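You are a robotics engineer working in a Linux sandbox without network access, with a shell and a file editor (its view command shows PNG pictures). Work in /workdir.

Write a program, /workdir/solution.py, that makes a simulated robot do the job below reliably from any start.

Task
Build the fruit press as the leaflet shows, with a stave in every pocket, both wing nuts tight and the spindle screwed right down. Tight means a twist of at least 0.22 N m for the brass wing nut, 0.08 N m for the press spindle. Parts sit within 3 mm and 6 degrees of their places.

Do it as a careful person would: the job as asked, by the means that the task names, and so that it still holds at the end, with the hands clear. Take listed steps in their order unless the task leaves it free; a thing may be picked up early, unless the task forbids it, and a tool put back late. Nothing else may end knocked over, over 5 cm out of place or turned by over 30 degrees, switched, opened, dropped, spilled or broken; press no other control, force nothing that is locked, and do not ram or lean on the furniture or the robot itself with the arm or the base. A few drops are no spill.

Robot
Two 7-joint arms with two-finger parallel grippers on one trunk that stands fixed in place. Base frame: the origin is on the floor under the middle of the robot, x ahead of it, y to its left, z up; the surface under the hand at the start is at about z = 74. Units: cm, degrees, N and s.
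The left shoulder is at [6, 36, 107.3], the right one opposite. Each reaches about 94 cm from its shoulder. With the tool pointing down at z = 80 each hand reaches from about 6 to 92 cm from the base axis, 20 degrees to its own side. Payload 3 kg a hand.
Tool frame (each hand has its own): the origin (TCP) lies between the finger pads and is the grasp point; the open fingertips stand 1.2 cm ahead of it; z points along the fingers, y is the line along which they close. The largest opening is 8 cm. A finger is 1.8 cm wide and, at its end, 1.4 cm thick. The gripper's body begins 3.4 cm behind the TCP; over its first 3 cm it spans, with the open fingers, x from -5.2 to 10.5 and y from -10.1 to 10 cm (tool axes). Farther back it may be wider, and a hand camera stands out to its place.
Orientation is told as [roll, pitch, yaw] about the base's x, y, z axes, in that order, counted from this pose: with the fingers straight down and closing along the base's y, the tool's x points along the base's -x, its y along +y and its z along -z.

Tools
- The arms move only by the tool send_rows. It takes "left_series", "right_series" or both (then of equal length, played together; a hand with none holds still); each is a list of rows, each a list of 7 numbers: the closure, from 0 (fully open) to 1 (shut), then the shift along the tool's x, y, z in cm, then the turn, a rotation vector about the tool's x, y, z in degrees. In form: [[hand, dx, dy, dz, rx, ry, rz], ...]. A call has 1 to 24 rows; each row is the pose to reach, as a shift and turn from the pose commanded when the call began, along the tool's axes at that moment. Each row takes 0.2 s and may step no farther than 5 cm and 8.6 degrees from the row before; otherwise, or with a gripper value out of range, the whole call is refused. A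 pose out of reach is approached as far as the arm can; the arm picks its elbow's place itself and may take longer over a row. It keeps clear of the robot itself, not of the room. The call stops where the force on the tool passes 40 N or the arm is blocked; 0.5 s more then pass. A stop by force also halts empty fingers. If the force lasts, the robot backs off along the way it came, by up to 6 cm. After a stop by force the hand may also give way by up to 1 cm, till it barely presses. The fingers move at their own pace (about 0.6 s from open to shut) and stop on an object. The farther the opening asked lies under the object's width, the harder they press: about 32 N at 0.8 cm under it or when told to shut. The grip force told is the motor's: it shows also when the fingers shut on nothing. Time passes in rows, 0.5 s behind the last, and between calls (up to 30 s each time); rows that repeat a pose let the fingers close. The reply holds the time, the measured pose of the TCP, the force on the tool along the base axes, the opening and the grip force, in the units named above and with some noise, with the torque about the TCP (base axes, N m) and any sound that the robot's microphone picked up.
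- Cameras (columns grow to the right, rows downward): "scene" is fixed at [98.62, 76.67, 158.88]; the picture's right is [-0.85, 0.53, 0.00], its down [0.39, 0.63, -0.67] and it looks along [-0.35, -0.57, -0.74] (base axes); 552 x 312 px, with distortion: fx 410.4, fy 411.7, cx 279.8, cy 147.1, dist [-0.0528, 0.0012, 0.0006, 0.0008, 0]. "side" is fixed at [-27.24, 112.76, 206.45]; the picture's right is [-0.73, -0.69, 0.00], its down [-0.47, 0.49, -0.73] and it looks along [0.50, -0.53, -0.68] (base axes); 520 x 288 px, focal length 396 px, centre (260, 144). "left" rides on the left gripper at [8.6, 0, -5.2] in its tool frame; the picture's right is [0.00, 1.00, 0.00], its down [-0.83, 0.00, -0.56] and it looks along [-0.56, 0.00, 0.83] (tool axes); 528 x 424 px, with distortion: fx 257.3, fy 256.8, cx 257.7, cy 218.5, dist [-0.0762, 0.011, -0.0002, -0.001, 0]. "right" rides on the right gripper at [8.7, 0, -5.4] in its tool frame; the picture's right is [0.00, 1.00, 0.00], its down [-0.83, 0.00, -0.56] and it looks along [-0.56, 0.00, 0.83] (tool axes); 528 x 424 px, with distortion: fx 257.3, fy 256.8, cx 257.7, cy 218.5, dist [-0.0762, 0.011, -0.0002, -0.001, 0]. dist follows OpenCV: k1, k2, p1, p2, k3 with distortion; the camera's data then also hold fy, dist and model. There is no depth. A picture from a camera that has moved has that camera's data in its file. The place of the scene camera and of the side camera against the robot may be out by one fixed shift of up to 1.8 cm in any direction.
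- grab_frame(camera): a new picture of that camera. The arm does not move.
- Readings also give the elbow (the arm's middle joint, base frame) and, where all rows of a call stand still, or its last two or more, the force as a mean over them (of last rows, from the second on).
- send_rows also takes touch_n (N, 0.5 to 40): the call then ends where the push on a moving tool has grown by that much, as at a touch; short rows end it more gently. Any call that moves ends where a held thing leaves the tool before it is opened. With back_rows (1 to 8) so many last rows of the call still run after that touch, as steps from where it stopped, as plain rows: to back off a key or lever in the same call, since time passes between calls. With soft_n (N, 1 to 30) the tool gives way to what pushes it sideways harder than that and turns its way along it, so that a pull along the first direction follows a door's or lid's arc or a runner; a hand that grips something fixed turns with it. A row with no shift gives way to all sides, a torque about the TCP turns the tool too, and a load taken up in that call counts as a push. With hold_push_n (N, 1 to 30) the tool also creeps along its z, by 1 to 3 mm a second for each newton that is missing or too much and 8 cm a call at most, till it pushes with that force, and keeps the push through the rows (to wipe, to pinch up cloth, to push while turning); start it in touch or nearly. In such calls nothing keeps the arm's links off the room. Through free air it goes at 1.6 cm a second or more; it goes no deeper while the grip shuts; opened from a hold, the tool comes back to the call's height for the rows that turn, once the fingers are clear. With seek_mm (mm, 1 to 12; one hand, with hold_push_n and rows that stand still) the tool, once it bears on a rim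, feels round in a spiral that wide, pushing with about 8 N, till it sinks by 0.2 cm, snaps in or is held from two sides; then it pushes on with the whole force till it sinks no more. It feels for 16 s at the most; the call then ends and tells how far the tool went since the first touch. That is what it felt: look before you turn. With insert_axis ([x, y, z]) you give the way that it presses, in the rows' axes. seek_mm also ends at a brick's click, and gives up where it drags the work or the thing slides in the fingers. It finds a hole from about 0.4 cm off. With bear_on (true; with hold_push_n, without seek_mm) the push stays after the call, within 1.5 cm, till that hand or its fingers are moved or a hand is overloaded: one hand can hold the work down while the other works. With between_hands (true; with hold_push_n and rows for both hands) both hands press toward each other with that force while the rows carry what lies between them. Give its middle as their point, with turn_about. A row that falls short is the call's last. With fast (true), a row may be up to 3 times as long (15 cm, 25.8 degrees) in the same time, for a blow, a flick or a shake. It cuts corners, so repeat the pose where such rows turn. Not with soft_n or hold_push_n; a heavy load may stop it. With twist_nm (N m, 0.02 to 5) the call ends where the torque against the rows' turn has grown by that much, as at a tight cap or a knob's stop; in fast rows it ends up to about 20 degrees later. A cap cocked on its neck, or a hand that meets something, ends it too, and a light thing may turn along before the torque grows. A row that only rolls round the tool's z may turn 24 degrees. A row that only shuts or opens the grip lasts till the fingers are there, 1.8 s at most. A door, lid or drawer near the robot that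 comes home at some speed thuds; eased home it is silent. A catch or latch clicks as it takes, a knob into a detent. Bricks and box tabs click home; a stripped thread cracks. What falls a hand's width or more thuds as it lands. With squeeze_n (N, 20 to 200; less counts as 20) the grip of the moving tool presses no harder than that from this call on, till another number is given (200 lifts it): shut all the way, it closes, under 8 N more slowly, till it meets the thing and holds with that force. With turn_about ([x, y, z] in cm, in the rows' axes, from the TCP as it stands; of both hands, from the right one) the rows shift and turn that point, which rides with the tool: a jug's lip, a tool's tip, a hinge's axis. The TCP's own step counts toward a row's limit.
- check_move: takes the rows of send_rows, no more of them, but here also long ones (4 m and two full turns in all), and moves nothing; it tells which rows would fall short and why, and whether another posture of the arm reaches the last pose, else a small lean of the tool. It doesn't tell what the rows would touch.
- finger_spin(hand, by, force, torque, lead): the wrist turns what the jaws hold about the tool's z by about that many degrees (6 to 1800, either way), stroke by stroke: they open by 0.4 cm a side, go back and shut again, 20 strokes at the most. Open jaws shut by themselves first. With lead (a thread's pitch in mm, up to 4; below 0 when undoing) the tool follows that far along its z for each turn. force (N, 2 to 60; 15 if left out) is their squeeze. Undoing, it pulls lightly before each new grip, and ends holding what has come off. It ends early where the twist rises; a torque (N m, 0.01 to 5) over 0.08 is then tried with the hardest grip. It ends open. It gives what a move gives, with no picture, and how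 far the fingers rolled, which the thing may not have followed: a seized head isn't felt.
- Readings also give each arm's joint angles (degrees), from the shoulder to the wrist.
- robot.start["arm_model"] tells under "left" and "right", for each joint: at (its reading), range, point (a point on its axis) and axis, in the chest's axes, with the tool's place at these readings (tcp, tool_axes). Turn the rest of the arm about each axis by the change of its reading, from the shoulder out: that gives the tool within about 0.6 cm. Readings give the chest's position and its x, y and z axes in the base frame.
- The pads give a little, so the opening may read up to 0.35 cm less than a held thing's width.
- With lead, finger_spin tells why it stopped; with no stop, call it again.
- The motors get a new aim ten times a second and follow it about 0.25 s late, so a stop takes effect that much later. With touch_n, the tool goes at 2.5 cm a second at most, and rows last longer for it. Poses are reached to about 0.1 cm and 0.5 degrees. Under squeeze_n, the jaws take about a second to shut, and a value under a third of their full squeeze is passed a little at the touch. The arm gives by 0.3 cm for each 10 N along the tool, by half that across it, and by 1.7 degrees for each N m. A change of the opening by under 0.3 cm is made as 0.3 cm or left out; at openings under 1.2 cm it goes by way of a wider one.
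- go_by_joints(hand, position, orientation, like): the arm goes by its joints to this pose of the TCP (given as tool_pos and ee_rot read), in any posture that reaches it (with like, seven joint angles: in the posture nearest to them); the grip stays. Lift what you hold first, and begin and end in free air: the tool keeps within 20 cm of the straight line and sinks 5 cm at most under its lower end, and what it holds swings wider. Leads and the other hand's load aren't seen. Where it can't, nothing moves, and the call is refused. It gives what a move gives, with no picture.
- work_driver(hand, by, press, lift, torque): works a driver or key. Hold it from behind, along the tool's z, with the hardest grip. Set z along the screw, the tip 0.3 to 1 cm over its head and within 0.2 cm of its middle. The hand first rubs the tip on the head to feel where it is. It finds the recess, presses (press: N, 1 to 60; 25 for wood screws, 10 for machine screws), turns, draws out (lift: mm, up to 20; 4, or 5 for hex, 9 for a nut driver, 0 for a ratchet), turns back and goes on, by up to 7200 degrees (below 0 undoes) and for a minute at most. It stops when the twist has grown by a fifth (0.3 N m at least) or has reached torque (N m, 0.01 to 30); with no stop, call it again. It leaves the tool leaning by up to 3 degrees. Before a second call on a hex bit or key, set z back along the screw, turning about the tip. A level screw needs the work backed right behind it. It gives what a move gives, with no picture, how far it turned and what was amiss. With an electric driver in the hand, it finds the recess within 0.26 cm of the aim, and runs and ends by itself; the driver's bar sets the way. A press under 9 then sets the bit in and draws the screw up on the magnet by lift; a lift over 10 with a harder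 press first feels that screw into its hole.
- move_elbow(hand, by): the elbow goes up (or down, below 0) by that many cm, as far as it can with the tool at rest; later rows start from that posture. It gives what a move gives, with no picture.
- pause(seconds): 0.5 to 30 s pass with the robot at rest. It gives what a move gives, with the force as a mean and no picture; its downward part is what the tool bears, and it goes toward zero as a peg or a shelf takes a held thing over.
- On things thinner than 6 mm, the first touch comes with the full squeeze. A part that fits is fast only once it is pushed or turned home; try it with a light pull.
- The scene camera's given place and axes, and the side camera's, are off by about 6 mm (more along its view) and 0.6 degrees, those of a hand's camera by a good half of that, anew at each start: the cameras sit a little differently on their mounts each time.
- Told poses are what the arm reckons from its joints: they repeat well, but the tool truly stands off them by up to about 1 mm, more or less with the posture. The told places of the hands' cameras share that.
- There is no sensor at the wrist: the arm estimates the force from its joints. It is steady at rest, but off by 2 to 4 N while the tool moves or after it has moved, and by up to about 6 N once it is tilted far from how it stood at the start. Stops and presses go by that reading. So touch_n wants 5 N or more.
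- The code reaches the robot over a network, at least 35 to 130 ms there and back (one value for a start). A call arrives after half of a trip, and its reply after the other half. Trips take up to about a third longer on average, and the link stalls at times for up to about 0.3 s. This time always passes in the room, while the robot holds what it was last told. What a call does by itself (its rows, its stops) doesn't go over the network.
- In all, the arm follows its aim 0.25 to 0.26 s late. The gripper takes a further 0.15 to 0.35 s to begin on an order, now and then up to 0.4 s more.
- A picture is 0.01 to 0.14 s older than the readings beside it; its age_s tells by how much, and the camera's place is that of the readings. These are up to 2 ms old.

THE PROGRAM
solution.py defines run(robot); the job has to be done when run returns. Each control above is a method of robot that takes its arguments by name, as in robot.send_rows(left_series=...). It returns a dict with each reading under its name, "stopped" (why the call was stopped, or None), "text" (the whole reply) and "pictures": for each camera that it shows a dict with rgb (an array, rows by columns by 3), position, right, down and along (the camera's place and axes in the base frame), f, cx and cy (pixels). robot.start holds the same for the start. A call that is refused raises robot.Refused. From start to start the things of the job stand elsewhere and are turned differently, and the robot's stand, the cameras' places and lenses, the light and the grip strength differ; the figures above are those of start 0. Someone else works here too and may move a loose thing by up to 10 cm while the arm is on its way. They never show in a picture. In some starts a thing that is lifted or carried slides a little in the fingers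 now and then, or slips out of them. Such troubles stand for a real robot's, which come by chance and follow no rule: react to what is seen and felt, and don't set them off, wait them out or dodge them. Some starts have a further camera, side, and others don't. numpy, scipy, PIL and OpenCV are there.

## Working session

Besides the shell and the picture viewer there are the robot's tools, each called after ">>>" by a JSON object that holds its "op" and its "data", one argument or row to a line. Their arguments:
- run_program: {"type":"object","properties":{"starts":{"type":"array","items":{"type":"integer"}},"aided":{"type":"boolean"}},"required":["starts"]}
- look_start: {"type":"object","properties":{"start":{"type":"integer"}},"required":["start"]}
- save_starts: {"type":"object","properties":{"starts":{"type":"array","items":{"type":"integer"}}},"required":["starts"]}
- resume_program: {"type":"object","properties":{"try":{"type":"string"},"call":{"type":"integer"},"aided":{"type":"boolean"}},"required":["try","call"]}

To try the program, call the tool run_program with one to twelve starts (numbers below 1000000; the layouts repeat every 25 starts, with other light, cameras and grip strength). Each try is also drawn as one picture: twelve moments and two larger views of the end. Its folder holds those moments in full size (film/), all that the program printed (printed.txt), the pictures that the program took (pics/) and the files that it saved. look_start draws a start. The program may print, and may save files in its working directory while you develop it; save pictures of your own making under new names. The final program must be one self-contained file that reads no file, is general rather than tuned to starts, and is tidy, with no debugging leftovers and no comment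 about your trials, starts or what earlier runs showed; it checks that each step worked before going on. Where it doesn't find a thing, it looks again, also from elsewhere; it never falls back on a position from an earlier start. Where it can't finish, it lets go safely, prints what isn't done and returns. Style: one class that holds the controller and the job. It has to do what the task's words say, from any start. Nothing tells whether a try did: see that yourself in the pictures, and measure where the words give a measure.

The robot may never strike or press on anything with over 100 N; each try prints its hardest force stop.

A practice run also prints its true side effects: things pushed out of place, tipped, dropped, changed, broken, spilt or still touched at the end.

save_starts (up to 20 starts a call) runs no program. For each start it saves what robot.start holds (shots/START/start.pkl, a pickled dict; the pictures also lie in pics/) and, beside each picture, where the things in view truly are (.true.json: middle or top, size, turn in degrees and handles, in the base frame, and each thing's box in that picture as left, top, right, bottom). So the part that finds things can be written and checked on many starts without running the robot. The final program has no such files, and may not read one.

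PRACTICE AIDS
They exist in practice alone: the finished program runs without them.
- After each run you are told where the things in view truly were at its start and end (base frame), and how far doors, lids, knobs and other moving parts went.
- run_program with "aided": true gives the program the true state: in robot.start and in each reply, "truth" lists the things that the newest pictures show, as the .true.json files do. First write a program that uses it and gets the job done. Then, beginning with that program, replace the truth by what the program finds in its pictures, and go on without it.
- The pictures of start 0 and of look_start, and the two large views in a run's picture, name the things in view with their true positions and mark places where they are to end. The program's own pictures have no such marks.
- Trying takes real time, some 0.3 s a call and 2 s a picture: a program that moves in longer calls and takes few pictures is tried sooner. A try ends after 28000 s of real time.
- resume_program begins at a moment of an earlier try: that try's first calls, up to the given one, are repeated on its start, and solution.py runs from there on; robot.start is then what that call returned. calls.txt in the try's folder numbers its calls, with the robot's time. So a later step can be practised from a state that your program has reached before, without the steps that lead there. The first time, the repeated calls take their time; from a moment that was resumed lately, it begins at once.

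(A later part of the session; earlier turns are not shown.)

```bash
cd /workdir && wc -l src/*.py && cat mk.sh && cat tmp/sub.py
```

```text
    96 src/1_geometry.py
   281 src/2_shapes.py
   288 src/3_vision.py
   150 src/4_room.py
   151 src/5_arms.py
   325 src/6_eyes.py
   276 src/7_handling.py
   310 src/8_job.py
    34 src/9_main.py
  1911 total
#!/bin/bash
# mk.sh [experiment]: builds solution.py; with an experiment file adds tracing
cd /workdir; if [ -z "$1" ]; then cat src/[0-9]*.py > solution.py; else cat src/[0-9]*.py dev/trace.py "$@" > solution.py; fi; python3 -m py_compile solution.py && wc -l solution.py
def sub(p,a,b,n=1):
    p='/workdir/src/'+[f for f in __import__('os').listdir('/workdir/src') if f.startswith(str(p))][0] if isinstance(p,int) else p
    s=open(p).read(); assert a in s,(p,a); open(p,'w').write(s.replace(a,b) if n==0 else s.replace(a,b,n))
def cut(p,a,b,new):
    p='/workdir/src/'+[f for f in __import__('os').listdir('/workdir/src') if f.startswith(str(p))][0] if isinstance(p,int) else p
    s=open(p).read(); i=s.index(a); j=s.index(b,i+1) if b else len(s); open(p,'w').write(s[:i]+new+s[j:])
```

```bash
cd /workdir && cat src/2_*.py src/3_*.py
```

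```text
# ---------------------------------------------------------------- the parts

POST, POST_SHOULDER, POST_TIP = 11.0, 13.2, 15.4
PAN_FLOOR, PAN_RIM, POCKET_RADIUS = 3.0, 4.6, 5.25
STAVE, RACK_FLOOR, RACK_TOP = 9.0, 0.5, 2.3
DRAIN_TOP, PLATE_TOP, HOOP_TOP, BEAM_TOP, BUSH_TOP = 2.6, 5.35, 1.7, 1.4, 2.4
NUT_TOP, BLOCK_TOP = 1.12, 4.87
THREAD_START, THREAD_DEPTH, HUB_BOTTOM, HANDLE, SPINDLE_TOP, HUB_RADIUS = 2.0, 3.1, 4.3, 6.3, 7.0, 1.19
HOOP_LIP, NUT_GRIP, SPINDLE_GRIP, SPINDLE_FOOT = 1.4, 1.45, 6.5, 2.7
POCKETS = [upright(*POCKET_RADIUS * heading(15 + 30 * k)[:2], PAN_FLOOR, 105 + 30 * k) for k in range(12)]
SLOTS = [upright(5.4 * (i - 1.5), 5.0 * (j - 1), RACK_FLOOR) for j in range(3) for i in range(4)]
SPINDLE_LYING = frame((0, HANDLE, HUB_RADIUS), rotation((90, 0, 0)))
NUT_LYING = [frame(UP * height, rotation((lean, 0, 0))) @ upright(z=-1) for height, lean in ((0.8, 97), (0.68, 122))]
STAVE_FLIPS = [upright(z=STAVE / 2) @ frame(axes=rotation(turn)) @ upright(z=-STAVE / 2) for turn in np.vstack([np.zeros(3), 180 * np.eye(3)])]
# The eight ways in which a stave lies along x with its middle over the origin, and how wide it is then.
STAVE_LYING = [(frame(UP * half, rotation((0, end, 0)) @ rotation(UP * (roll + turn))) @ upright(z=-STAVE / 2), width)
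               for roll, half, width in ((90, 0.45, 2.2), (0, 1.1, 0.9)) for turn in (0, 180) for end in (90, -90)]

# How deep a threaded part goes before its thread meets, its height when home, its pitch, how far the fingers must rise to pass
# over it, and the twist (N m) to leave it with.
THREADS = {"nut": SimpleNamespace(depth=0.8, home=POST_SHOULDER + BEAM_TOP, pitch=0.125, rise=0.0, twist=0.68),
           "spindle": SimpleNamespace(depth=THREAD_DEPTH, home=POST_SHOULDER + BUSH_TOP - HUB_BOTTOM, pitch=0.175, rise=2.4, twist=0.45)}

# Where each part is set down in the pan's frame, in the leaflet's order; threaded parts are screwed on from there.
SEATS = {name: [pose @ upright(yaw=yaw) for yaw in range(0, 360, period)] for name, (pose, period) in {
    "drain": (upright(z=PAN_FLOOR), 15),
    **{f"stave {k + 1}": (POCKETS[(k + 6) % 12], 180) for k in range(12)},
    "hoop": (upright(z=PAN_FLOOR + STAVE - HOOP_LIP, yaw=90), 180),
    "plate": (upright(z=PAN_FLOOR + DRAIN_TOP), 15),
    "beam": (upright(z=POST_SHOULDER), 180),
    "first nut": (upright(POST, 0, POST_TIP - 0.05), 30),
    "second nut": (upright(-POST, 0, POST_TIP - 0.05), 30),
    "spindle": (upright(z=POST_SHOULDER + BUSH_TOP - THREAD_DEPTH), 30),
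}.items()}


# An edge is a row of nine numbers: a point, its tangent, and the normal along which the colour fades.

def line(start, end, normal, count, trim=0.2):
    start, end = np.array(start, float), np.array(end, float)
    points = start + np.linspace(trim, 1 - trim, count)[:, None] * (end - start)
    return np.c_[points, np.tile(unit(end - start), (count, 1)), np.tile(normal, (count, 1))]


def circle(radius, z, sign, count, x=0.0):
    outward = np.array([heading(360 * (k + 0.5) / count) for k in range(count)])
    return np.c_[outward * radius + (x, 0, z), np.cross(UP, outward), outward * sign]


def rectangle(dx, dy, z, sign, count_x, count_y, x=0.0):
    sides = [line((x - dx, s * dy, z), (x + dx, s * dy, z), (0, s * sign, 0), count_x, 0.6 / max(count_x, 1)) for s in (1, -1)]
    ends = [line((x + s * dx, -dy, z), (x + s * dx, dy, z), (s * sign, 0, 0), count_y, 0.6 / count_y) for s in (1, -1)]
    return np.vstack(sides + ends)


def placed(pose, edges):
    return np.c_[transform(pose, edges[:, :3]), edges[:, 3:6] @ pose[:3, :3].T, edges[:, 6:] @ pose[:3, :3].T]


def corners(dx, dy, z):
    return [(sx * dx, sy * dy, z) for sx in (1, -1) for sy in (1, -1)]


def outline(vertices, eye, spacing=0.45, shortest=0.5):
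    """The silhouette of a convex body as it is seen from the eye."""
    vertices = np.array(vertices, float)
    middle = vertices.mean(0)
    local = (vertices - eye) @ np.linalg.svd((middle - eye)[None])[2].T
    ring = vertices[cv2.convexHull(np.float32(local[:, 1:] / local[:, :1]), returnPoints=False).ravel()]
    edges = []
    for start, end in zip(ring, np.roll(ring, 1, 0)):
        normal, length = np.cross(end - start, start - eye), np.linalg.norm(end - start)
        if length > shortest:
            count = max(2, round(length / spacing))
            edges.append(line(start, end, unit(normal) * np.sign(normal @ (start - middle)), count, 0.6 / count))
    return np.vstack(edges)


WING = [(0.75, 0.2), (1.4, 0.55), (1.7, 1.1), (1.7, 2.04), (1.25, 2.04), (0.75, NUT_TOP)]
HANDLE_CORNERS = [corner for y, z in ((0.32, -0.6), (0.55, -0.37), (0.55, 0.37), (0.32, 0.6)) for corner in corners(3.85, y, HANDLE + z)]
STAVE_CORNERS = corners(0.95, 0.3, 0) + corners(1.1, 0.45, 0.25) + corners(1.1, 0.45, STAVE - 0.25) + corners(0.95, 0.3, STAVE)


def flanks(radius, bottom, top, eye, count):
    """The two straight sides of an upright cylinder as it is seen from the eye."""
    spread = math.degrees(math.acos(min(1.0, radius / max(np.linalg.norm(eye[:2]), 1e-6))))
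    sides = [heading(bearing(eye) + s * spread) for s in (1, -1)]
    return np.vstack([line(radius * n + UP * bottom, radius * n + UP * top, n, count, 0.1) for n in sides])


def end_arc(radius, z, sign, eye, count):
    """The part of an upright cylinder's upper or lower end that is turned to the eye."""
    edges = circle(radius, z, 1, count)
    edges = edges[((eye - edges[:, :3]) * edges[:, 6:]).sum(1) > 0.3 * np.linalg.norm(eye[:2])]
    edges[:, 6:] = sign * UP
    return edges


def unhidden(edges, eye, low, high):
    """Those of the edges that a box does not hide from the eye."""
    shares = (np.array([low, high])[:, None] - eye) / (edges[:, :3] - eye + 1e-9)
    enters, leaves = shares.min(0).max(1), shares.max(0).min(1)
    return edges[(enters > leaves) | (enters > 0.999)]


def facing(edges, eye, sign=1):
    return edges[sign * ((eye - edges[:, :3]) * edges[:, 6:]).sum(1) > 0]


def resting(kind, pose):
    """How a part comes to rest on the bare table when it is let go at a pose."""
    ways = {"stave": [lying for lying, _ in STAVE_LYING], "spindle": [SPINDLE_LYING, np.eye(4)], "nut": NUT_LYING + [np.eye(4)]}.get(kind, [np.eye(4)])
    way = max(ways, key=lambda way: way[2, :3] @ pose[2, :3])
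    turned = pose @ inverse(way)
    return upright(*transform(turned, transform(way, SOLIDS[kind].mean(0)) * UP)[:2], TABLE, yaw_of(turned)) @ way


def pan_edges(empty):
    """The sharp edges of the pan's rim and of the pockets that are still empty."""
    z = PAN_RIM - PAN_FLOOR
    pocket = np.vstack([rectangle(1.12, 0.47, z, -1, 4, 2)] + [line((-1.1, y, z), (1.1, y, z), (0, y, 0), 3) for y in (0.81, -0.86)])
    return np.vstack([placed(POCKETS[k], pocket) for k in empty] + [circle(7.18, PAN_RIM - 0.41, -1, 48)])


def rack_edges(eye, staves):
    """The rack's outline, the staves that stand in it at those poses, and its empty slots."""
    outlines = [placed(pose, outline(STAVE_CORNERS, transform(inverse(pose), eye))) for pose in staves]
    slots = [placed(slot, rectangle(1.2, 0.55, RACK_TOP - RACK_FLOOR, -1, 5, 3)) for slot in SLOTS if all(apart(slot, pose) > 1 for pose in staves)]
    return edges_of("rack", eye) + [(edges[edges[:, 2] > RACK_TOP + 0.5], "yellow") for edges in outlines] + [(edges, "R") for edges in slots]


def post_edges(eye, bare):
    """The sides of the posts and, while they are bare, their shoulders and studs."""
    def post(eye):
        top = [facing(circle(0.89, POST_SHOULDER, 1, 16), eye), flanks(0.385, POST_SHOULDER + 0.8, POST_TIP - 0.3, eye, 3),
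               facing(circle(0.3, POST_TIP, 1, 8), eye, -1)]
        return np.vstack([flanks(0.89, 5, POST_SHOULDER - 0.4, eye, 10)] + top * bare)
    return np.vstack([placed(upright(x), post(eye - (x, 0, 0))) for x in (POST, -POST)])


def edges_of(kind, eye):
    """The edges that a part shows to an eye in its own frame, with the colour channel that shows each set."""
    if kind == "pan":
        rim, arms = circle(7.58, PAN_RIM - 0.45, 1, 72), rectangle(12.7, 1.85, 2.5, 1, 30, 5)
        return [(facing(np.vstack([rim[abs(rim[:, 1]) > 2.2], arms[abs(arms[:, 0]) > 8.3]]), eye, -1), "red")]
    if kind == "drain":
        return [(circle(4.35, 0.4, 1, 48), "any"), (facing(circle(1.78, DRAIN_TOP - 0.1, 1, 32), eye), "any")]
    if kind == "plate":
        far = facing(circle(4.52, 1.28, 1, 60), eye, -1)
        far = far[abs(far[:, :3] @ heading(bearing(eye) + 90)) > 2.2]
        return [(np.vstack([far, facing(circle(4.52, 0.08, 1, 60), eye)]), "yellow"), (circle(1.18, PLATE_TOP - 0.05, 1, 20), "any")]
    if kind == "hoop":
        outer = np.vstack([facing(circle(6.35, HOOP_TOP, 1, 72), eye, -1), facing(circle(6.35, 0, 1, 72), eye)])
        lip, mouth = circle(4.88, HOOP_LIP, -1, 60), circle(6.18, 0, -1, 60)
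        slopes = [((eye - ring[:, :3]) * ring[:, 6:]).sum(1) / (eye[2] - ring[:, 2]) for ring in (lip, mouth)]
        inner = np.vstack([facing(circle(4.88, HOOP_TOP, -1, 60), eye, -1), facing(np.where((slopes[0] < slopes[1])[:, None], lip, mouth), eye)])
        lugs = np.vstack([outline(np.add(corners(1, 0.97, 0.3) + corners(1, 0.97, HOOP_TOP), (x, 0, 0)), eye, 0.25) for x in (7.25, -7.25)])
        return [(np.vstack([outer[abs(outer[:, 1]) > 1.5], inner, lugs[abs(lugs[:, 0]) > 7]]), "red")]
    if kind == "beam":
        far, near = facing(rectangle(12.6, 1.6, BEAM_TOP, 1, 36, 5), eye, -1), facing(rectangle(12.6, 1.6, 0, 1, 36, 5), eye)
        return [(np.vstack([far[abs(far[:, 0]) > 3], near]), "red"),
                (np.vstack([circle(0.46, BEAM_TOP, -1, 8, x) for x in (POST, -POST)]), "R"),
                (np.vstack([circle(1.5, BUSH_TOP, 1, 28), circle(0.88, BUSH_TOP, -1, 16)]), "any")]
    if kind == "nut":
        wings = np.vstack([outline([(s * x, y, z) for x, z in WING for y in (0.19, -0.19)], eye, 0.25, 0.3) for s in (1, -1)])
        wings = wings[abs(wings[:, 0]) > 0.95]
        if eye[2] < 0.25 * np.linalg.norm(eye) or abs(eye[1]) > 0.9 * np.linalg.norm(eye):
            body = outline(np.vstack([circle(0.87, 0, 1, 12), circle(0.74, NUT_TOP, 1, 12)])[:, :3], eye, 0.2, 0.1)
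            return [(np.vstack([body[(abs(body[:, 0]) < 0.5) | (body[:, 2] < 0.1)], wings]), "yellow")]
        body = np.vstack([facing(circle(0.87, 0, 1, 24), eye), facing(circle(0.74, NUT_TOP, 1, 24), eye, -1)])
        return [(circle(0.42, NUT_TOP, -1, 14), "R"), (np.vstack([body[abs(body[:, 1]) > 0.4], wings]), "yellow")]
    if kind == "block":
        return [(rectangle(0.8, 0.8, BLOCK_TOP, -1, 5, 5), "R"), (rectangle(3.2, 3.2, BLOCK_TOP, 1, 8, 8), "any")]
    if kind == "stave":
        return [(outline(STAVE_CORNERS, eye), "wood")]
    if kind == "held stave":
        return [(outline(STAVE_CORNERS, eye), "all")] + edges_of("stave tip", eye)
    if kind == "stave tip":
        edges = outline(STAVE_CORNERS, eye, 0.06)
        return [(edges[(edges[:, 2] < 0.3) & (abs(edges[:, 4]) > 0.9)], "all")]
    if kind == "rack":
        return [(outline(corners(10.35, 6.55, 0) + corners(10.35, 6.55, RACK_TOP), eye, 0.25), "dark")]
    if kind == "spindle":
        handle, bar = outline(HANDLE_CORNERS, eye, 0.3, 0.25), ((-4, -0.7, HANDLE - 0.6), (4, 0.7, HANDLE + 0.6))
        handle = handle[abs(handle[:, 0]) > 1.5]
        if eye[2] - SPINDLE_TOP > 0.9 * np.linalg.norm(eye[:2]):
            return [(handle, "any"), (circle(1.18, SPINDLE_TOP - 0.08, 1, 30), "grey")]
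        ends = [end_arc(HUB_RADIUS, HUB_BOTTOM, -1, eye, 24), end_arc(HUB_RADIUS, SPINDLE_TOP, 1, eye, 24)]
        if eye[2] > SPINDLE_TOP + 2:
            ends[1] = facing(circle(1.05, SPINDLE_TOP + 0.14, 1, 24), eye, -1)
        sides = [flanks(HUB_RADIUS, HUB_BOTTOM, HANDLE - 0.6, eye, 5), flanks(0.55, 0.2, THREAD_START, eye, 6), end_arc(0.44, 0, -1, eye, 16)]
        return [(handle, "dark"), (unhidden(np.vstack(ends), eye, *bar), "grey"), (unhidden(np.vstack(sides), eye, *bar), "any")]
    raise KeyError(kind)


def shape_of(kind, pose=np.eye(4)):
    """A function that gives the edges of a part at a pose for any eye."""
    return lambda eye: [(placed(pose, edges), name) for edges, name in edges_of(kind, transform(inverse(pose), eye))]


def pattern_of(kind, x, y):
    """A part from above as layers: height over the table, colour class, where that is and where it is not."""
    r, ax, ay = np.hypot(x, y), abs(x), abs(y)
    if kind == "pan":
        arms, spout = (ax > 8) & (ax < 12.5) & (ay < 1.6), (ax < 0.9) & (y > 7.8) & (y < 9.8)
        return [(4.2, "red", r < 7.3, (r > 8.6) & (r < 10) & (ay > 3) & (ax > 2)),
                (2.6, "red", arms, (ax > 9.5) & (ax < 12.5) & (ay > 2.6) & (ay < 4)),
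                (3.8, "red", spout, spout[::-1, ::-1])]
    if kind == "hoop":
        lugs = (ax > 6.8) & (ax < 8.2) & (ay < 0.9)
        return [(1.4, "red", (r > 4.9) & (r < 6.3), (r < 3.8) | (r > 7.3) & (r < 8.3) & (ay > 2)),
                (1.4, "red", lugs, (ax > 7.2) & (ax < 8.4) & (ay > 1.7) & (ay < 3))]
    if kind == "beam":
        return [(1.3, "red", (ax > 2) & (ax < 12.3) & (ay < 1.4), (ax < 15) & (ay < 3.6) & ((ax > 13.3) | (ay > 2.5))),
                (2.5, "yellow", (r > 0.9) & (r < 1.5), (r > 2.3) & (r < 3.3))]
    if kind == "plate":
        return [(1.3, "yellow", (r > 2) & (r < 4.4), (r > 5.4) & (r < 6.4))]
    if kind == "drain":
        return [(0.4, "steel", (r > 1.8) & (r < 4.3), (r > 5) & (r < 6.2))]
    if kind == "nut":
        return [(1.5, "yellow", (r < 0.8) | (ax < 1.7) & (ay < 0.3), (r < 3.4) & ((r > 2.5) | (ay > 1.4)))]
    if kind == "block":
        square = np.maximum(ax, ay)
        return [(BLOCK_TOP, "warm", (square > 1.2) & (square < 3.1), (square > 4.6) & (square < 5.6)),
                (BLOCK_TOP, "hole", square < 0.7, (square > 1.2) & (square < 2.4))]
    if kind == "rack":
        tops = (abs(wrapped(x - 2.7, 5.4)) < 1.1) & (abs(wrapped(y, 5.0)) < 0.45) & (ax < 10) & (ay < 7)
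        return [(RACK_TOP, "warm", (ax < 10.2) & (ay < 6.4), (ax < 12.6) & (ay < 8.8) & ((ax > 11.2) | (ay > 7.4))),
                (RACK_FLOOR + STAVE, "yellow", tops, (ax < 13) & (ay < 9) & ~tops)]
    if kind == "leaflet":
        return [(0.5, "steel", (x > 0.5) & (x < 2) & (ay < 20.5), (x > -3) & (x < -1) & (ay < 20.5) | (x > 0) & (x < 2) & (ay > 22) & (ay < 25))]
    handle = (ax > 1.4) & (ax < 3.8) & (ay < 0.55)
    if kind == "lying spindle":
        return [(1.4, "black", handle, (ax < 0.9) & (y > -0.5) & (y < 2) | (ax > 1.9) & (ax < 3.8) & (y > 1.4) & (y < 2.6)),
                (1.4, "steel", (ax < 0.9) & (y > -0.5) & (y < 2) | (ax < 0.5) & (y > 2) & (y < 6.3),
                 (ax > 1.8) & (ax < 3) & (y > -0.5) & (y < 6.3))]
    if kind == "standing spindle":
        return [(SPINDLE_TOP, "black", handle, (r < 1) | (ax < 3.8) & (ay > 1.5) & (ay < 2.5)),
                (SPINDLE_TOP, "steel", r < 1.1, (r > 1.7) & (r < 2.7))]
    raise KeyError(kind)


ROOM = {"beam": 1, "hoop": 4, "rack": 5, "plate": 3, "block": 2.5, "drain": 3.5, "nut": 0.7, "lying spindle": 0.1}
COLOURS = {"drain": "steel", "stave": "wood", "hoop": "red", "plate": "yellow", "beam": "red", "nut": "yellow", "spindle": "steel",
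< truncated lines 246-301 >
...], picture.get("fy", picture["f"])]),
                           centre=np.array([picture["cx"], picture["cy"]]),
                           distortion=np.array(picture.get("dist", np.zeros(5)), float))
    view.open = np.ones(view.rgb.shape[:2], np.uint8)
    view.open[:3] = view.open[-28:] = view.open[:, :3] = view.open[:, -3:] = 0
    for low, high in finger_boxes(gap):
        for side in (1, -1):
            corners = [(x, side * y, z) for x in (low[0], high[0]) for y in (low[1], high[1]) for z in (low[2], high[2])]
            hull = cv2.convexHull(project(view, transform(tool, corners)).astype(np.int32))
            cv2.fillConvexPoly(view.open, hull, 0)
            cv2.polylines(view.open, [hull], True, 0, 7)
    return view


def camera_pose(view, mount=None):
    mount = view.lens.mount if mount is None else mount
    return view.told @ frame(mount[:3], rotation(mount[3:6]))


def project(view, points, mount=None):
    camera = camera_pose(view, mount)
    local = (points - camera[:3, 3]) @ camera[:3, :3]
    x, y = np.moveaxis(np.clip(local[..., :2] / np.maximum(local[..., 2:], 0.5), -2, 2), -1, 0)
    k1, k2, p1, p2, k3 = view.distortion
    r2 = x * x + y * y
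    radial = 1 + r2 * (k1 + r2 * (k2 + r2 * k3))
    bent = np.stack([x * radial + 2 * p1 * x * y + p2 * (r2 + 2 * x * x),
                     y * radial + 2 * p2 * x * y + p1 * (r2 + 2 * y * y)], -1)
    return bent * view.focal + view.centre


def sample(image, pixels, method=cv2.INTER_LINEAR):
    pixels = pixels.astype(np.float32)
    return cv2.remap(image, pixels[..., 0], pixels[..., 1], method, borderMode=cv2.BORDER_REPLICATE)


def in_sight(view, pixels):
    u, v = np.moveaxis(np.rint(pixels).astype(int), -1, 0)
    return view.open[v.clip(0, view.open.shape[0] - 1), u.clip(0, view.open.shape[1] - 1)] > 0


def channel(view, name):
    """A picture's brightness in one mix of colours, or in several, for finding edges."""
    if name not in view.cache:
        wood = (-1, 3, -2)
        weights = {"R": (1, 0, 0), "red": (0.8, -1.1, 0), "yellow": (0.3, 0.7, -1), "wood": wood, "grey": (0.4, 0.3, 0.3),
                   "any": (0.4, 0.3, 0.3), "dark": (-0.4, -0.3, -0.3), "all": np.c_[np.eye(3), wood]}
        view.cache[name] = view.rgb @ np.float32(weights[name])
    return view.cache[name]


def hues(view):
    logs = np.log(cv2.GaussianBlur(view.rgb, (0, 0), 0.6) + 8)
    return np.dstack([logs[..., 0] - logs[..., 1], logs[..., 1] - logs[..., 2]]), logs.mean(2)


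def colour_class(view, name):
    """How much each pixel belongs to a class of colours, from 0 to 1."""
    if "classes" not in view.cache:
        def ramp(value, width):
            return np.clip(value / width, 0, 1).astype(np.float32)
        hue, light = hues(view)
        a, b = np.moveaxis(hue - view.lens.table_hue, -1, 0)
        around = median_filter(cv2.resize(light, None, fx=0.125, fy=0.125, interpolation=cv2.INTER_AREA), 11)
        contrast = light - cv2.resize(around, light.shape[::-1])
        red, plain = ramp(a - b - 0.12, 0.25), 1 - ramp(abs(a + b) - 0.22, 0.15)
        view.cache["classes"] = {
            "red": red, "yellow": ramp(b - 0.22, 0.2) * ramp(b - a, 0.12), "warm": ramp(a + b - 0.22, 0.2) * (1 - red),
            "wood": ramp(b - 0.15, 0.12) * ramp(b - a, 0.08),
            "steel": ramp(contrast - 0.02, 0.2) * plain, "black": ramp(-contrast - 0.2, 0.4) * plain,
            "hole": ramp(cv2.GaussianBlur(light, (0, 0), 6) - light - 0.1, 0.4)}
    return view.cache["classes"][name]


def plan_view(views, xs, ys, height, name, cover=None):
    """One class of colours on a level plane, merged from all pictures in which the cover does not hide it."""
    points = np.stack([*np.meshgrid(xs, ys, indexing="ij"), np.full((len(xs), len(ys)), TABLE + height)], -1)
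    total, weights = 0, 1e-12
    for view in views:
        pixels = project(view, points)
        weight = in_sight(view, pixels) / ((points - view.told[:3, 3]) ** 2).sum(-1) ** 2
        weight *= unobstructed(view, points, cover)
        total, weights = total + weight * sample(colour_class(view, name), pixels), weights + weight
    return (total / weights).astype(np.float32)


def detect(views, kind, region, count=1, allowed=None, yaws=None, cover=None):
    """The best matches (score, pose) of a part on the table, within the region (x0, x1, y0, y1) and where allowed."""
    size = {"pan": 13.5, "beam": 15.5, "rack": 16, "hoop": 9, "leaflet": 25}.get(kind, 7)
    xs, ys = (np.arange(low - size, high + size, CELL) for low, high in (region[:2], region[2:]))
    half = round(size / CELL)
    u, v = np.meshgrid(*[np.arange(-half, half + 1) * CELL] * 2, indexing="ij")
    planes = [plan_view(views, xs, ys, height, name, cover) for height, name, _, _ in pattern_of(kind, u, v)]
    best, best_yaw = -np.inf, 0
    for yaw in np.arange(0, max(SYMMETRY[kind], 1), 4 if size > 10 else 7.5) if yaws is None else yaws:
        c, s = heading(yaw)[:2]
        layers = pattern_of(kind, c * u + s * v, c * v - s * u)
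        score = sum(cv2.matchTemplate(plane, (inside / inside.sum() - outside / outside.sum()).astype(np.float32), cv2.TM_CCORR)
                    for plane, (_, _, inside, outside) in zip(planes, layers)) / len(layers)
        best_yaw, best = np.where(score > best, yaw, best_yaw), np.maximum(best, score)
    xs, ys, matches = xs[half:-half], ys[half:-half], []
    if allowed is not None:
        best[~allowed(np.stack(np.meshgrid(xs, ys, indexing="ij"), -1))] = -np.inf
    for _ in range(count):
        i, j = np.unravel_index(best.argmax(), best.shape)
        matches.append((float(best[i, j]), upright(xs[i], ys[j], TABLE, best_yaw[i, j])))
        best[np.hypot(xs[:, None] - xs[i], ys - ys[j]) < 3] = -np.inf
    return matches


def carve(views, name, region, cover, alike, cell):
    """Points in the space over the region, and how surely each holds something of a class of colours.

    Two pictures must show the colour there, other than on the things that are alike, and none may show another.
    """
    points = np.stack(np.meshgrid(np.arange(*region[:2], cell), np.arange(*region[2:], cell), TABLE + np.arange(cell / 2, 14, cell), indexing="ij"), -1)
    support = veto = 0
    for view in views:
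        pixels = project(view, points)
        colour = sample(colour_class(view, name), pixels.reshape(len(pixels), -1, 2)).reshape(points.shape[:3])
        shown = in_sight(view, pixels) & unobstructed(view, points, cover, 1.0)
        support, veto = support + shown * colour * unobstructed(view, points, alike, -100), veto + shown * (1 - colour)
    return points, np.clip(support - 1, 0, 1) * np.clip(1.2 - 1.5 * veto, 0, 1)


def detect_staves(views, region, cover, alike, count=3, cell=0.5):
    """The best matches (score, pose) of a stave that lies, leans or stands anywhere in the region; its roll is left open."""
    points, solid = carve(views, "wood", region, cover, alike, cell)
    solid = gaussian_filter(solid, 1.0, mode="constant")
    ways = np.array([rotation(UP * yaw) @ rotation((0, lean, 0)) for lean in range(0, 91, 10)
                     for yaw in np.arange(0, 360, 10 / max(heading(lean)[1], 0.03))])
    matches = []
    while len(matches) < count and solid.max() > 0.1:
        middles = np.argwhere(solid > 0.5 * solid.max())
        middles = middles[::math.ceil(len(middles) / 500)]
        steps = np.linspace(-0.45, 0.45, 9)[:, None, None] * STAVE / cell * ways[:, :, 2]
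        scores = map_coordinates(solid, np.moveaxis(middles[:, None, None] + steps, -1, 0), order=1).mean(1)
        k, way = np.unravel_index(scores.argmax(), scores.shape)
        pose = frame(points[tuple(middles[k])], ways[way]) @ upright(z=-STAVE / 2)
        matches.append((float(scores[k, way]), pose))
        local = transform(inverse(pose), points)
        solid[(np.hypot(local[..., 0], local[..., 1]) < 2) & (abs(local[..., 2] - STAVE / 2) < 6)] = 0
    return matches


def find_edges(view, edges, name, reach, mount):
    """Looks along each edge's normal for the nearest strong step: its pixel, the normal, whether there is one.

    In several colours at once, for the outline of a plain body, it takes the first strong step on the way out.
    """
    pixels = project(view, edges[:, :3], mount)
    along = project(view, edges[:, :3] + 0.02 * edges[:, 3:6], mount) - pixels
    along /= np.linalg.norm(along, axis=1)[:, None] + 1e-9
    normal = np.c_[-along[:, 1], along[:, 0]]
    normal *= np.where(((project(view, edges[:, :3] + 0.02 * edges[:, 6:], mount) - pixels) * normal).sum(1) < 0, -1, 1)[:, None]
    steps = np.arange(-reach - 2, reach + 2.01, 0.25)
    track = pixels[:, None] + steps[:, None] * normal[:, None]
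    width = 3 if name == "all" else 1
    profile = np.mean([sample(channel(view, name), track + k * along[:, None], cv2.INTER_CUBIC) for k in range(-width, width + 1)], 0)
    slope = -4 * gaussian_filter1d(profile, 2.0, axis=1, order=1)
    if name in ("any", "all"):
        slope = abs(slope) if name == "any" else np.sqrt((slope ** 2).mean(2))
    peak = (slope >= np.roll(slope, 1, 1)) & (slope >= np.roll(slope, -1, 1)) & (abs(steps) <= reach)
    if name == "all":
        peak &= slope > np.maximum(0.3 * (slope * peak).max(1, keepdims=True), 3.5)
        peak &= peak.cumsum(1) == 1
    row, at = np.arange(len(edges)), np.where(peak, slope * np.exp(-0.5 * (steps / reach) ** 2), -1).argmax(1).clip(1, len(steps) - 2)
    before, top, after = slope[row, at - 1], slope[row, at], slope[row, at + 1]
    offset = steps[at] + 0.125 * (before - after) / np.minimum(before - 2 * top + after, -1e-6)
    return pixels + offset[:, None] * normal, normal, peak[row, at] & (top > 2.0)


def depth_map(view, points):
    """How far the nearest of the points is in each patch of 4 x 4 pixels and its neighbours."""
    depth = np.full((view.rgb.shape[0] // 4 + 2, view.rgb.shape[1] // 4 + 2), 999, np.float32)
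    ahead = (points - view.told[:3, 3]) @ view.told[:3, 2] > 2
    np.minimum.at(depth, patches(view, points[ahead]), np.linalg.norm(points[ahead] - view.told[:3, 3], axis=1))
    return cv2.erode(depth, np.ones((3, 3)))


def unobstructed(view, points, cover, margin=0.0):
    """Which of the points lie in front of the cover's, or by less than the margin behind them."""
    nearest = np.inf if cover is None else depth_map(view, cover)[patches(view, points)]
    return np.linalg.norm(points - view.told[:3, 3], axis=-1) < nearest + margin


def patches(view, points):
    u, v = np.moveaxis(project(view, points) // 4, -1, 0).astype(int) + 1
    return v.clip(0, view.rgb.shape[0] // 4 + 1), u.clip(0, view.rgb.shape[1] // 4 + 1)


def fit(views, shape, pose, spread, reaches=(4, 3, 2, 1.5), axes=np.eye(3), cover=None, mount_spread=None, mount=None):
    """Fits a pose to the edges in the views; returns it, the share of its edges that were found, and the mount.

    shape(eye) gives the edges, spread how far each of the six freedoms (along the axes) is likely to be off,
    cover the points of things that may hide it. With mount_spread the camera's mount is fitted as well,
    beginning from the one given or from the one known.
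    """
    sigma = np.r_[spread, [] if mount_spread is None else mount_spread]
    free = np.flatnonzero(sigma)
    state = np.r_[np.zeros(6), [] if mount_spread is None else views[0].lens.mount if mount is None else mount]
    depths = [None if cover is None else depth_map(view, cover) for view in views]

    def mount_of(values):
        return None if mount_spread is None else values[6:]

    def misses(values):
        moved = nudged(pose, values, axes)
        return np.concatenate([((project(view, transform(moved, points), mount_of(values)) - pixels) * normals).sum(1)
                               for view, points, pixels, normals in found])

    for reach in reaches:
        now, found, expected = nudged(pose, state, axes), [], 0
        for view, depth in zip(views, depths):
            eye = camera_pose(view, mount_of(state))[:3, 3]
            for local, name in shape(transform(inverse(now), eye)):
                edges = placed(now, local)
                shown = in_sight(view, project(view, edges[:, :3], mount_of(state)))
                if depth is not None:
                    shown &= np.linalg.norm(edges[:, :3] - view.told[:3, 3], axis=1) < depth[patches(view, edges[:, :3])] + 1.8
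                if shown.any():
                    pixels, normals, good = find_edges(view, edges[shown], name, reach, mount_of(state))
                    found.append((view, local[shown][good, :3], pixels[good], normals[good]))
                    expected += shown.sum()
        if sum(len(points) for _, points, _, _ in found) < 8:
            return pose, 0.0, mount_of(state)
        for _ in range(3):
            miss = misses(state)
            slopes = np.stack([(misses(state + 1e-4 * np.eye(len(state))[k]) - miss) / 1e-4 for k in free], 1)
            weight, stiffness = 1 / (1 + (4 * miss / reach) ** 2), (0.35 / sigma[free]) ** 2
            state[free] -= np.linalg.solve(slopes.T @ (slopes * weight[:, None]) + np.diag(stiffness),
                                           slopes.T @ (miss * weight) + stiffness * state[free])
    return nudged(pose, state, axes), float((abs(misses(state)) < 0.6 * reaches[-1]).sum() / expected), mount_of(state)


def best_fit(fits):
    return max(fits, key=lambda result: result[1])


def colour_share(views, kind, pose, cover):
    """How much of a part's colour the pictures show where it would be seen at a pose."""
    points, values = transform(pose, SOLIDS[kind][::3]), []
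    for view in views:
        pixels = project(view, points)
        shown = in_sight(view, pixels) & unobstructed(view, points, cover, 0.5)
        values += list(sample(colour_class(view, COLOURS[kind]), pixels[None])[0][shown])
    return np.mean(values) if len(values) > 20 else 0.0


def table_front(views):
    """The x of the table's near edge, before which the tiled floor shows."""
    xs = np.arange(25, 75, CELL)
    floor = np.median(plan_view(views, xs, np.arange(-35, 35, 1.0), 0, "warm"), axis=1) > 0.4
    return xs[np.cumsum(np.where(floor, 1.0, -1.0) * (np.cumsum(floor) > 0)).argmax()]


def table_side(views, front, start):
    """The y of the table's side that lies outward of the start, less a margin; the start if that side doesn't show."""
    ys = start + np.sign(start) * np.arange(0, 30, 0.5)
    floor = np.median(plan_view(views, np.arange(front + 2, 95), ys, 0, "warm"), axis=0) > 0.4
    return ys[max(0, floor.argmax() - 6)]


def table_hue(views):
    """The table's colour as a camera shows it."""
    points = np.array([(x, y, TABLE) for x in range(60, 85) for y in range(-55, 55, 2)])
    pixels = [project(view, points) for view in views]
    return np.median(np.vstack([sample(hues(view)[0], at[None])[0][in_sight(view, at)] for view, at in zip(views, pixels)]), axis=0)
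```

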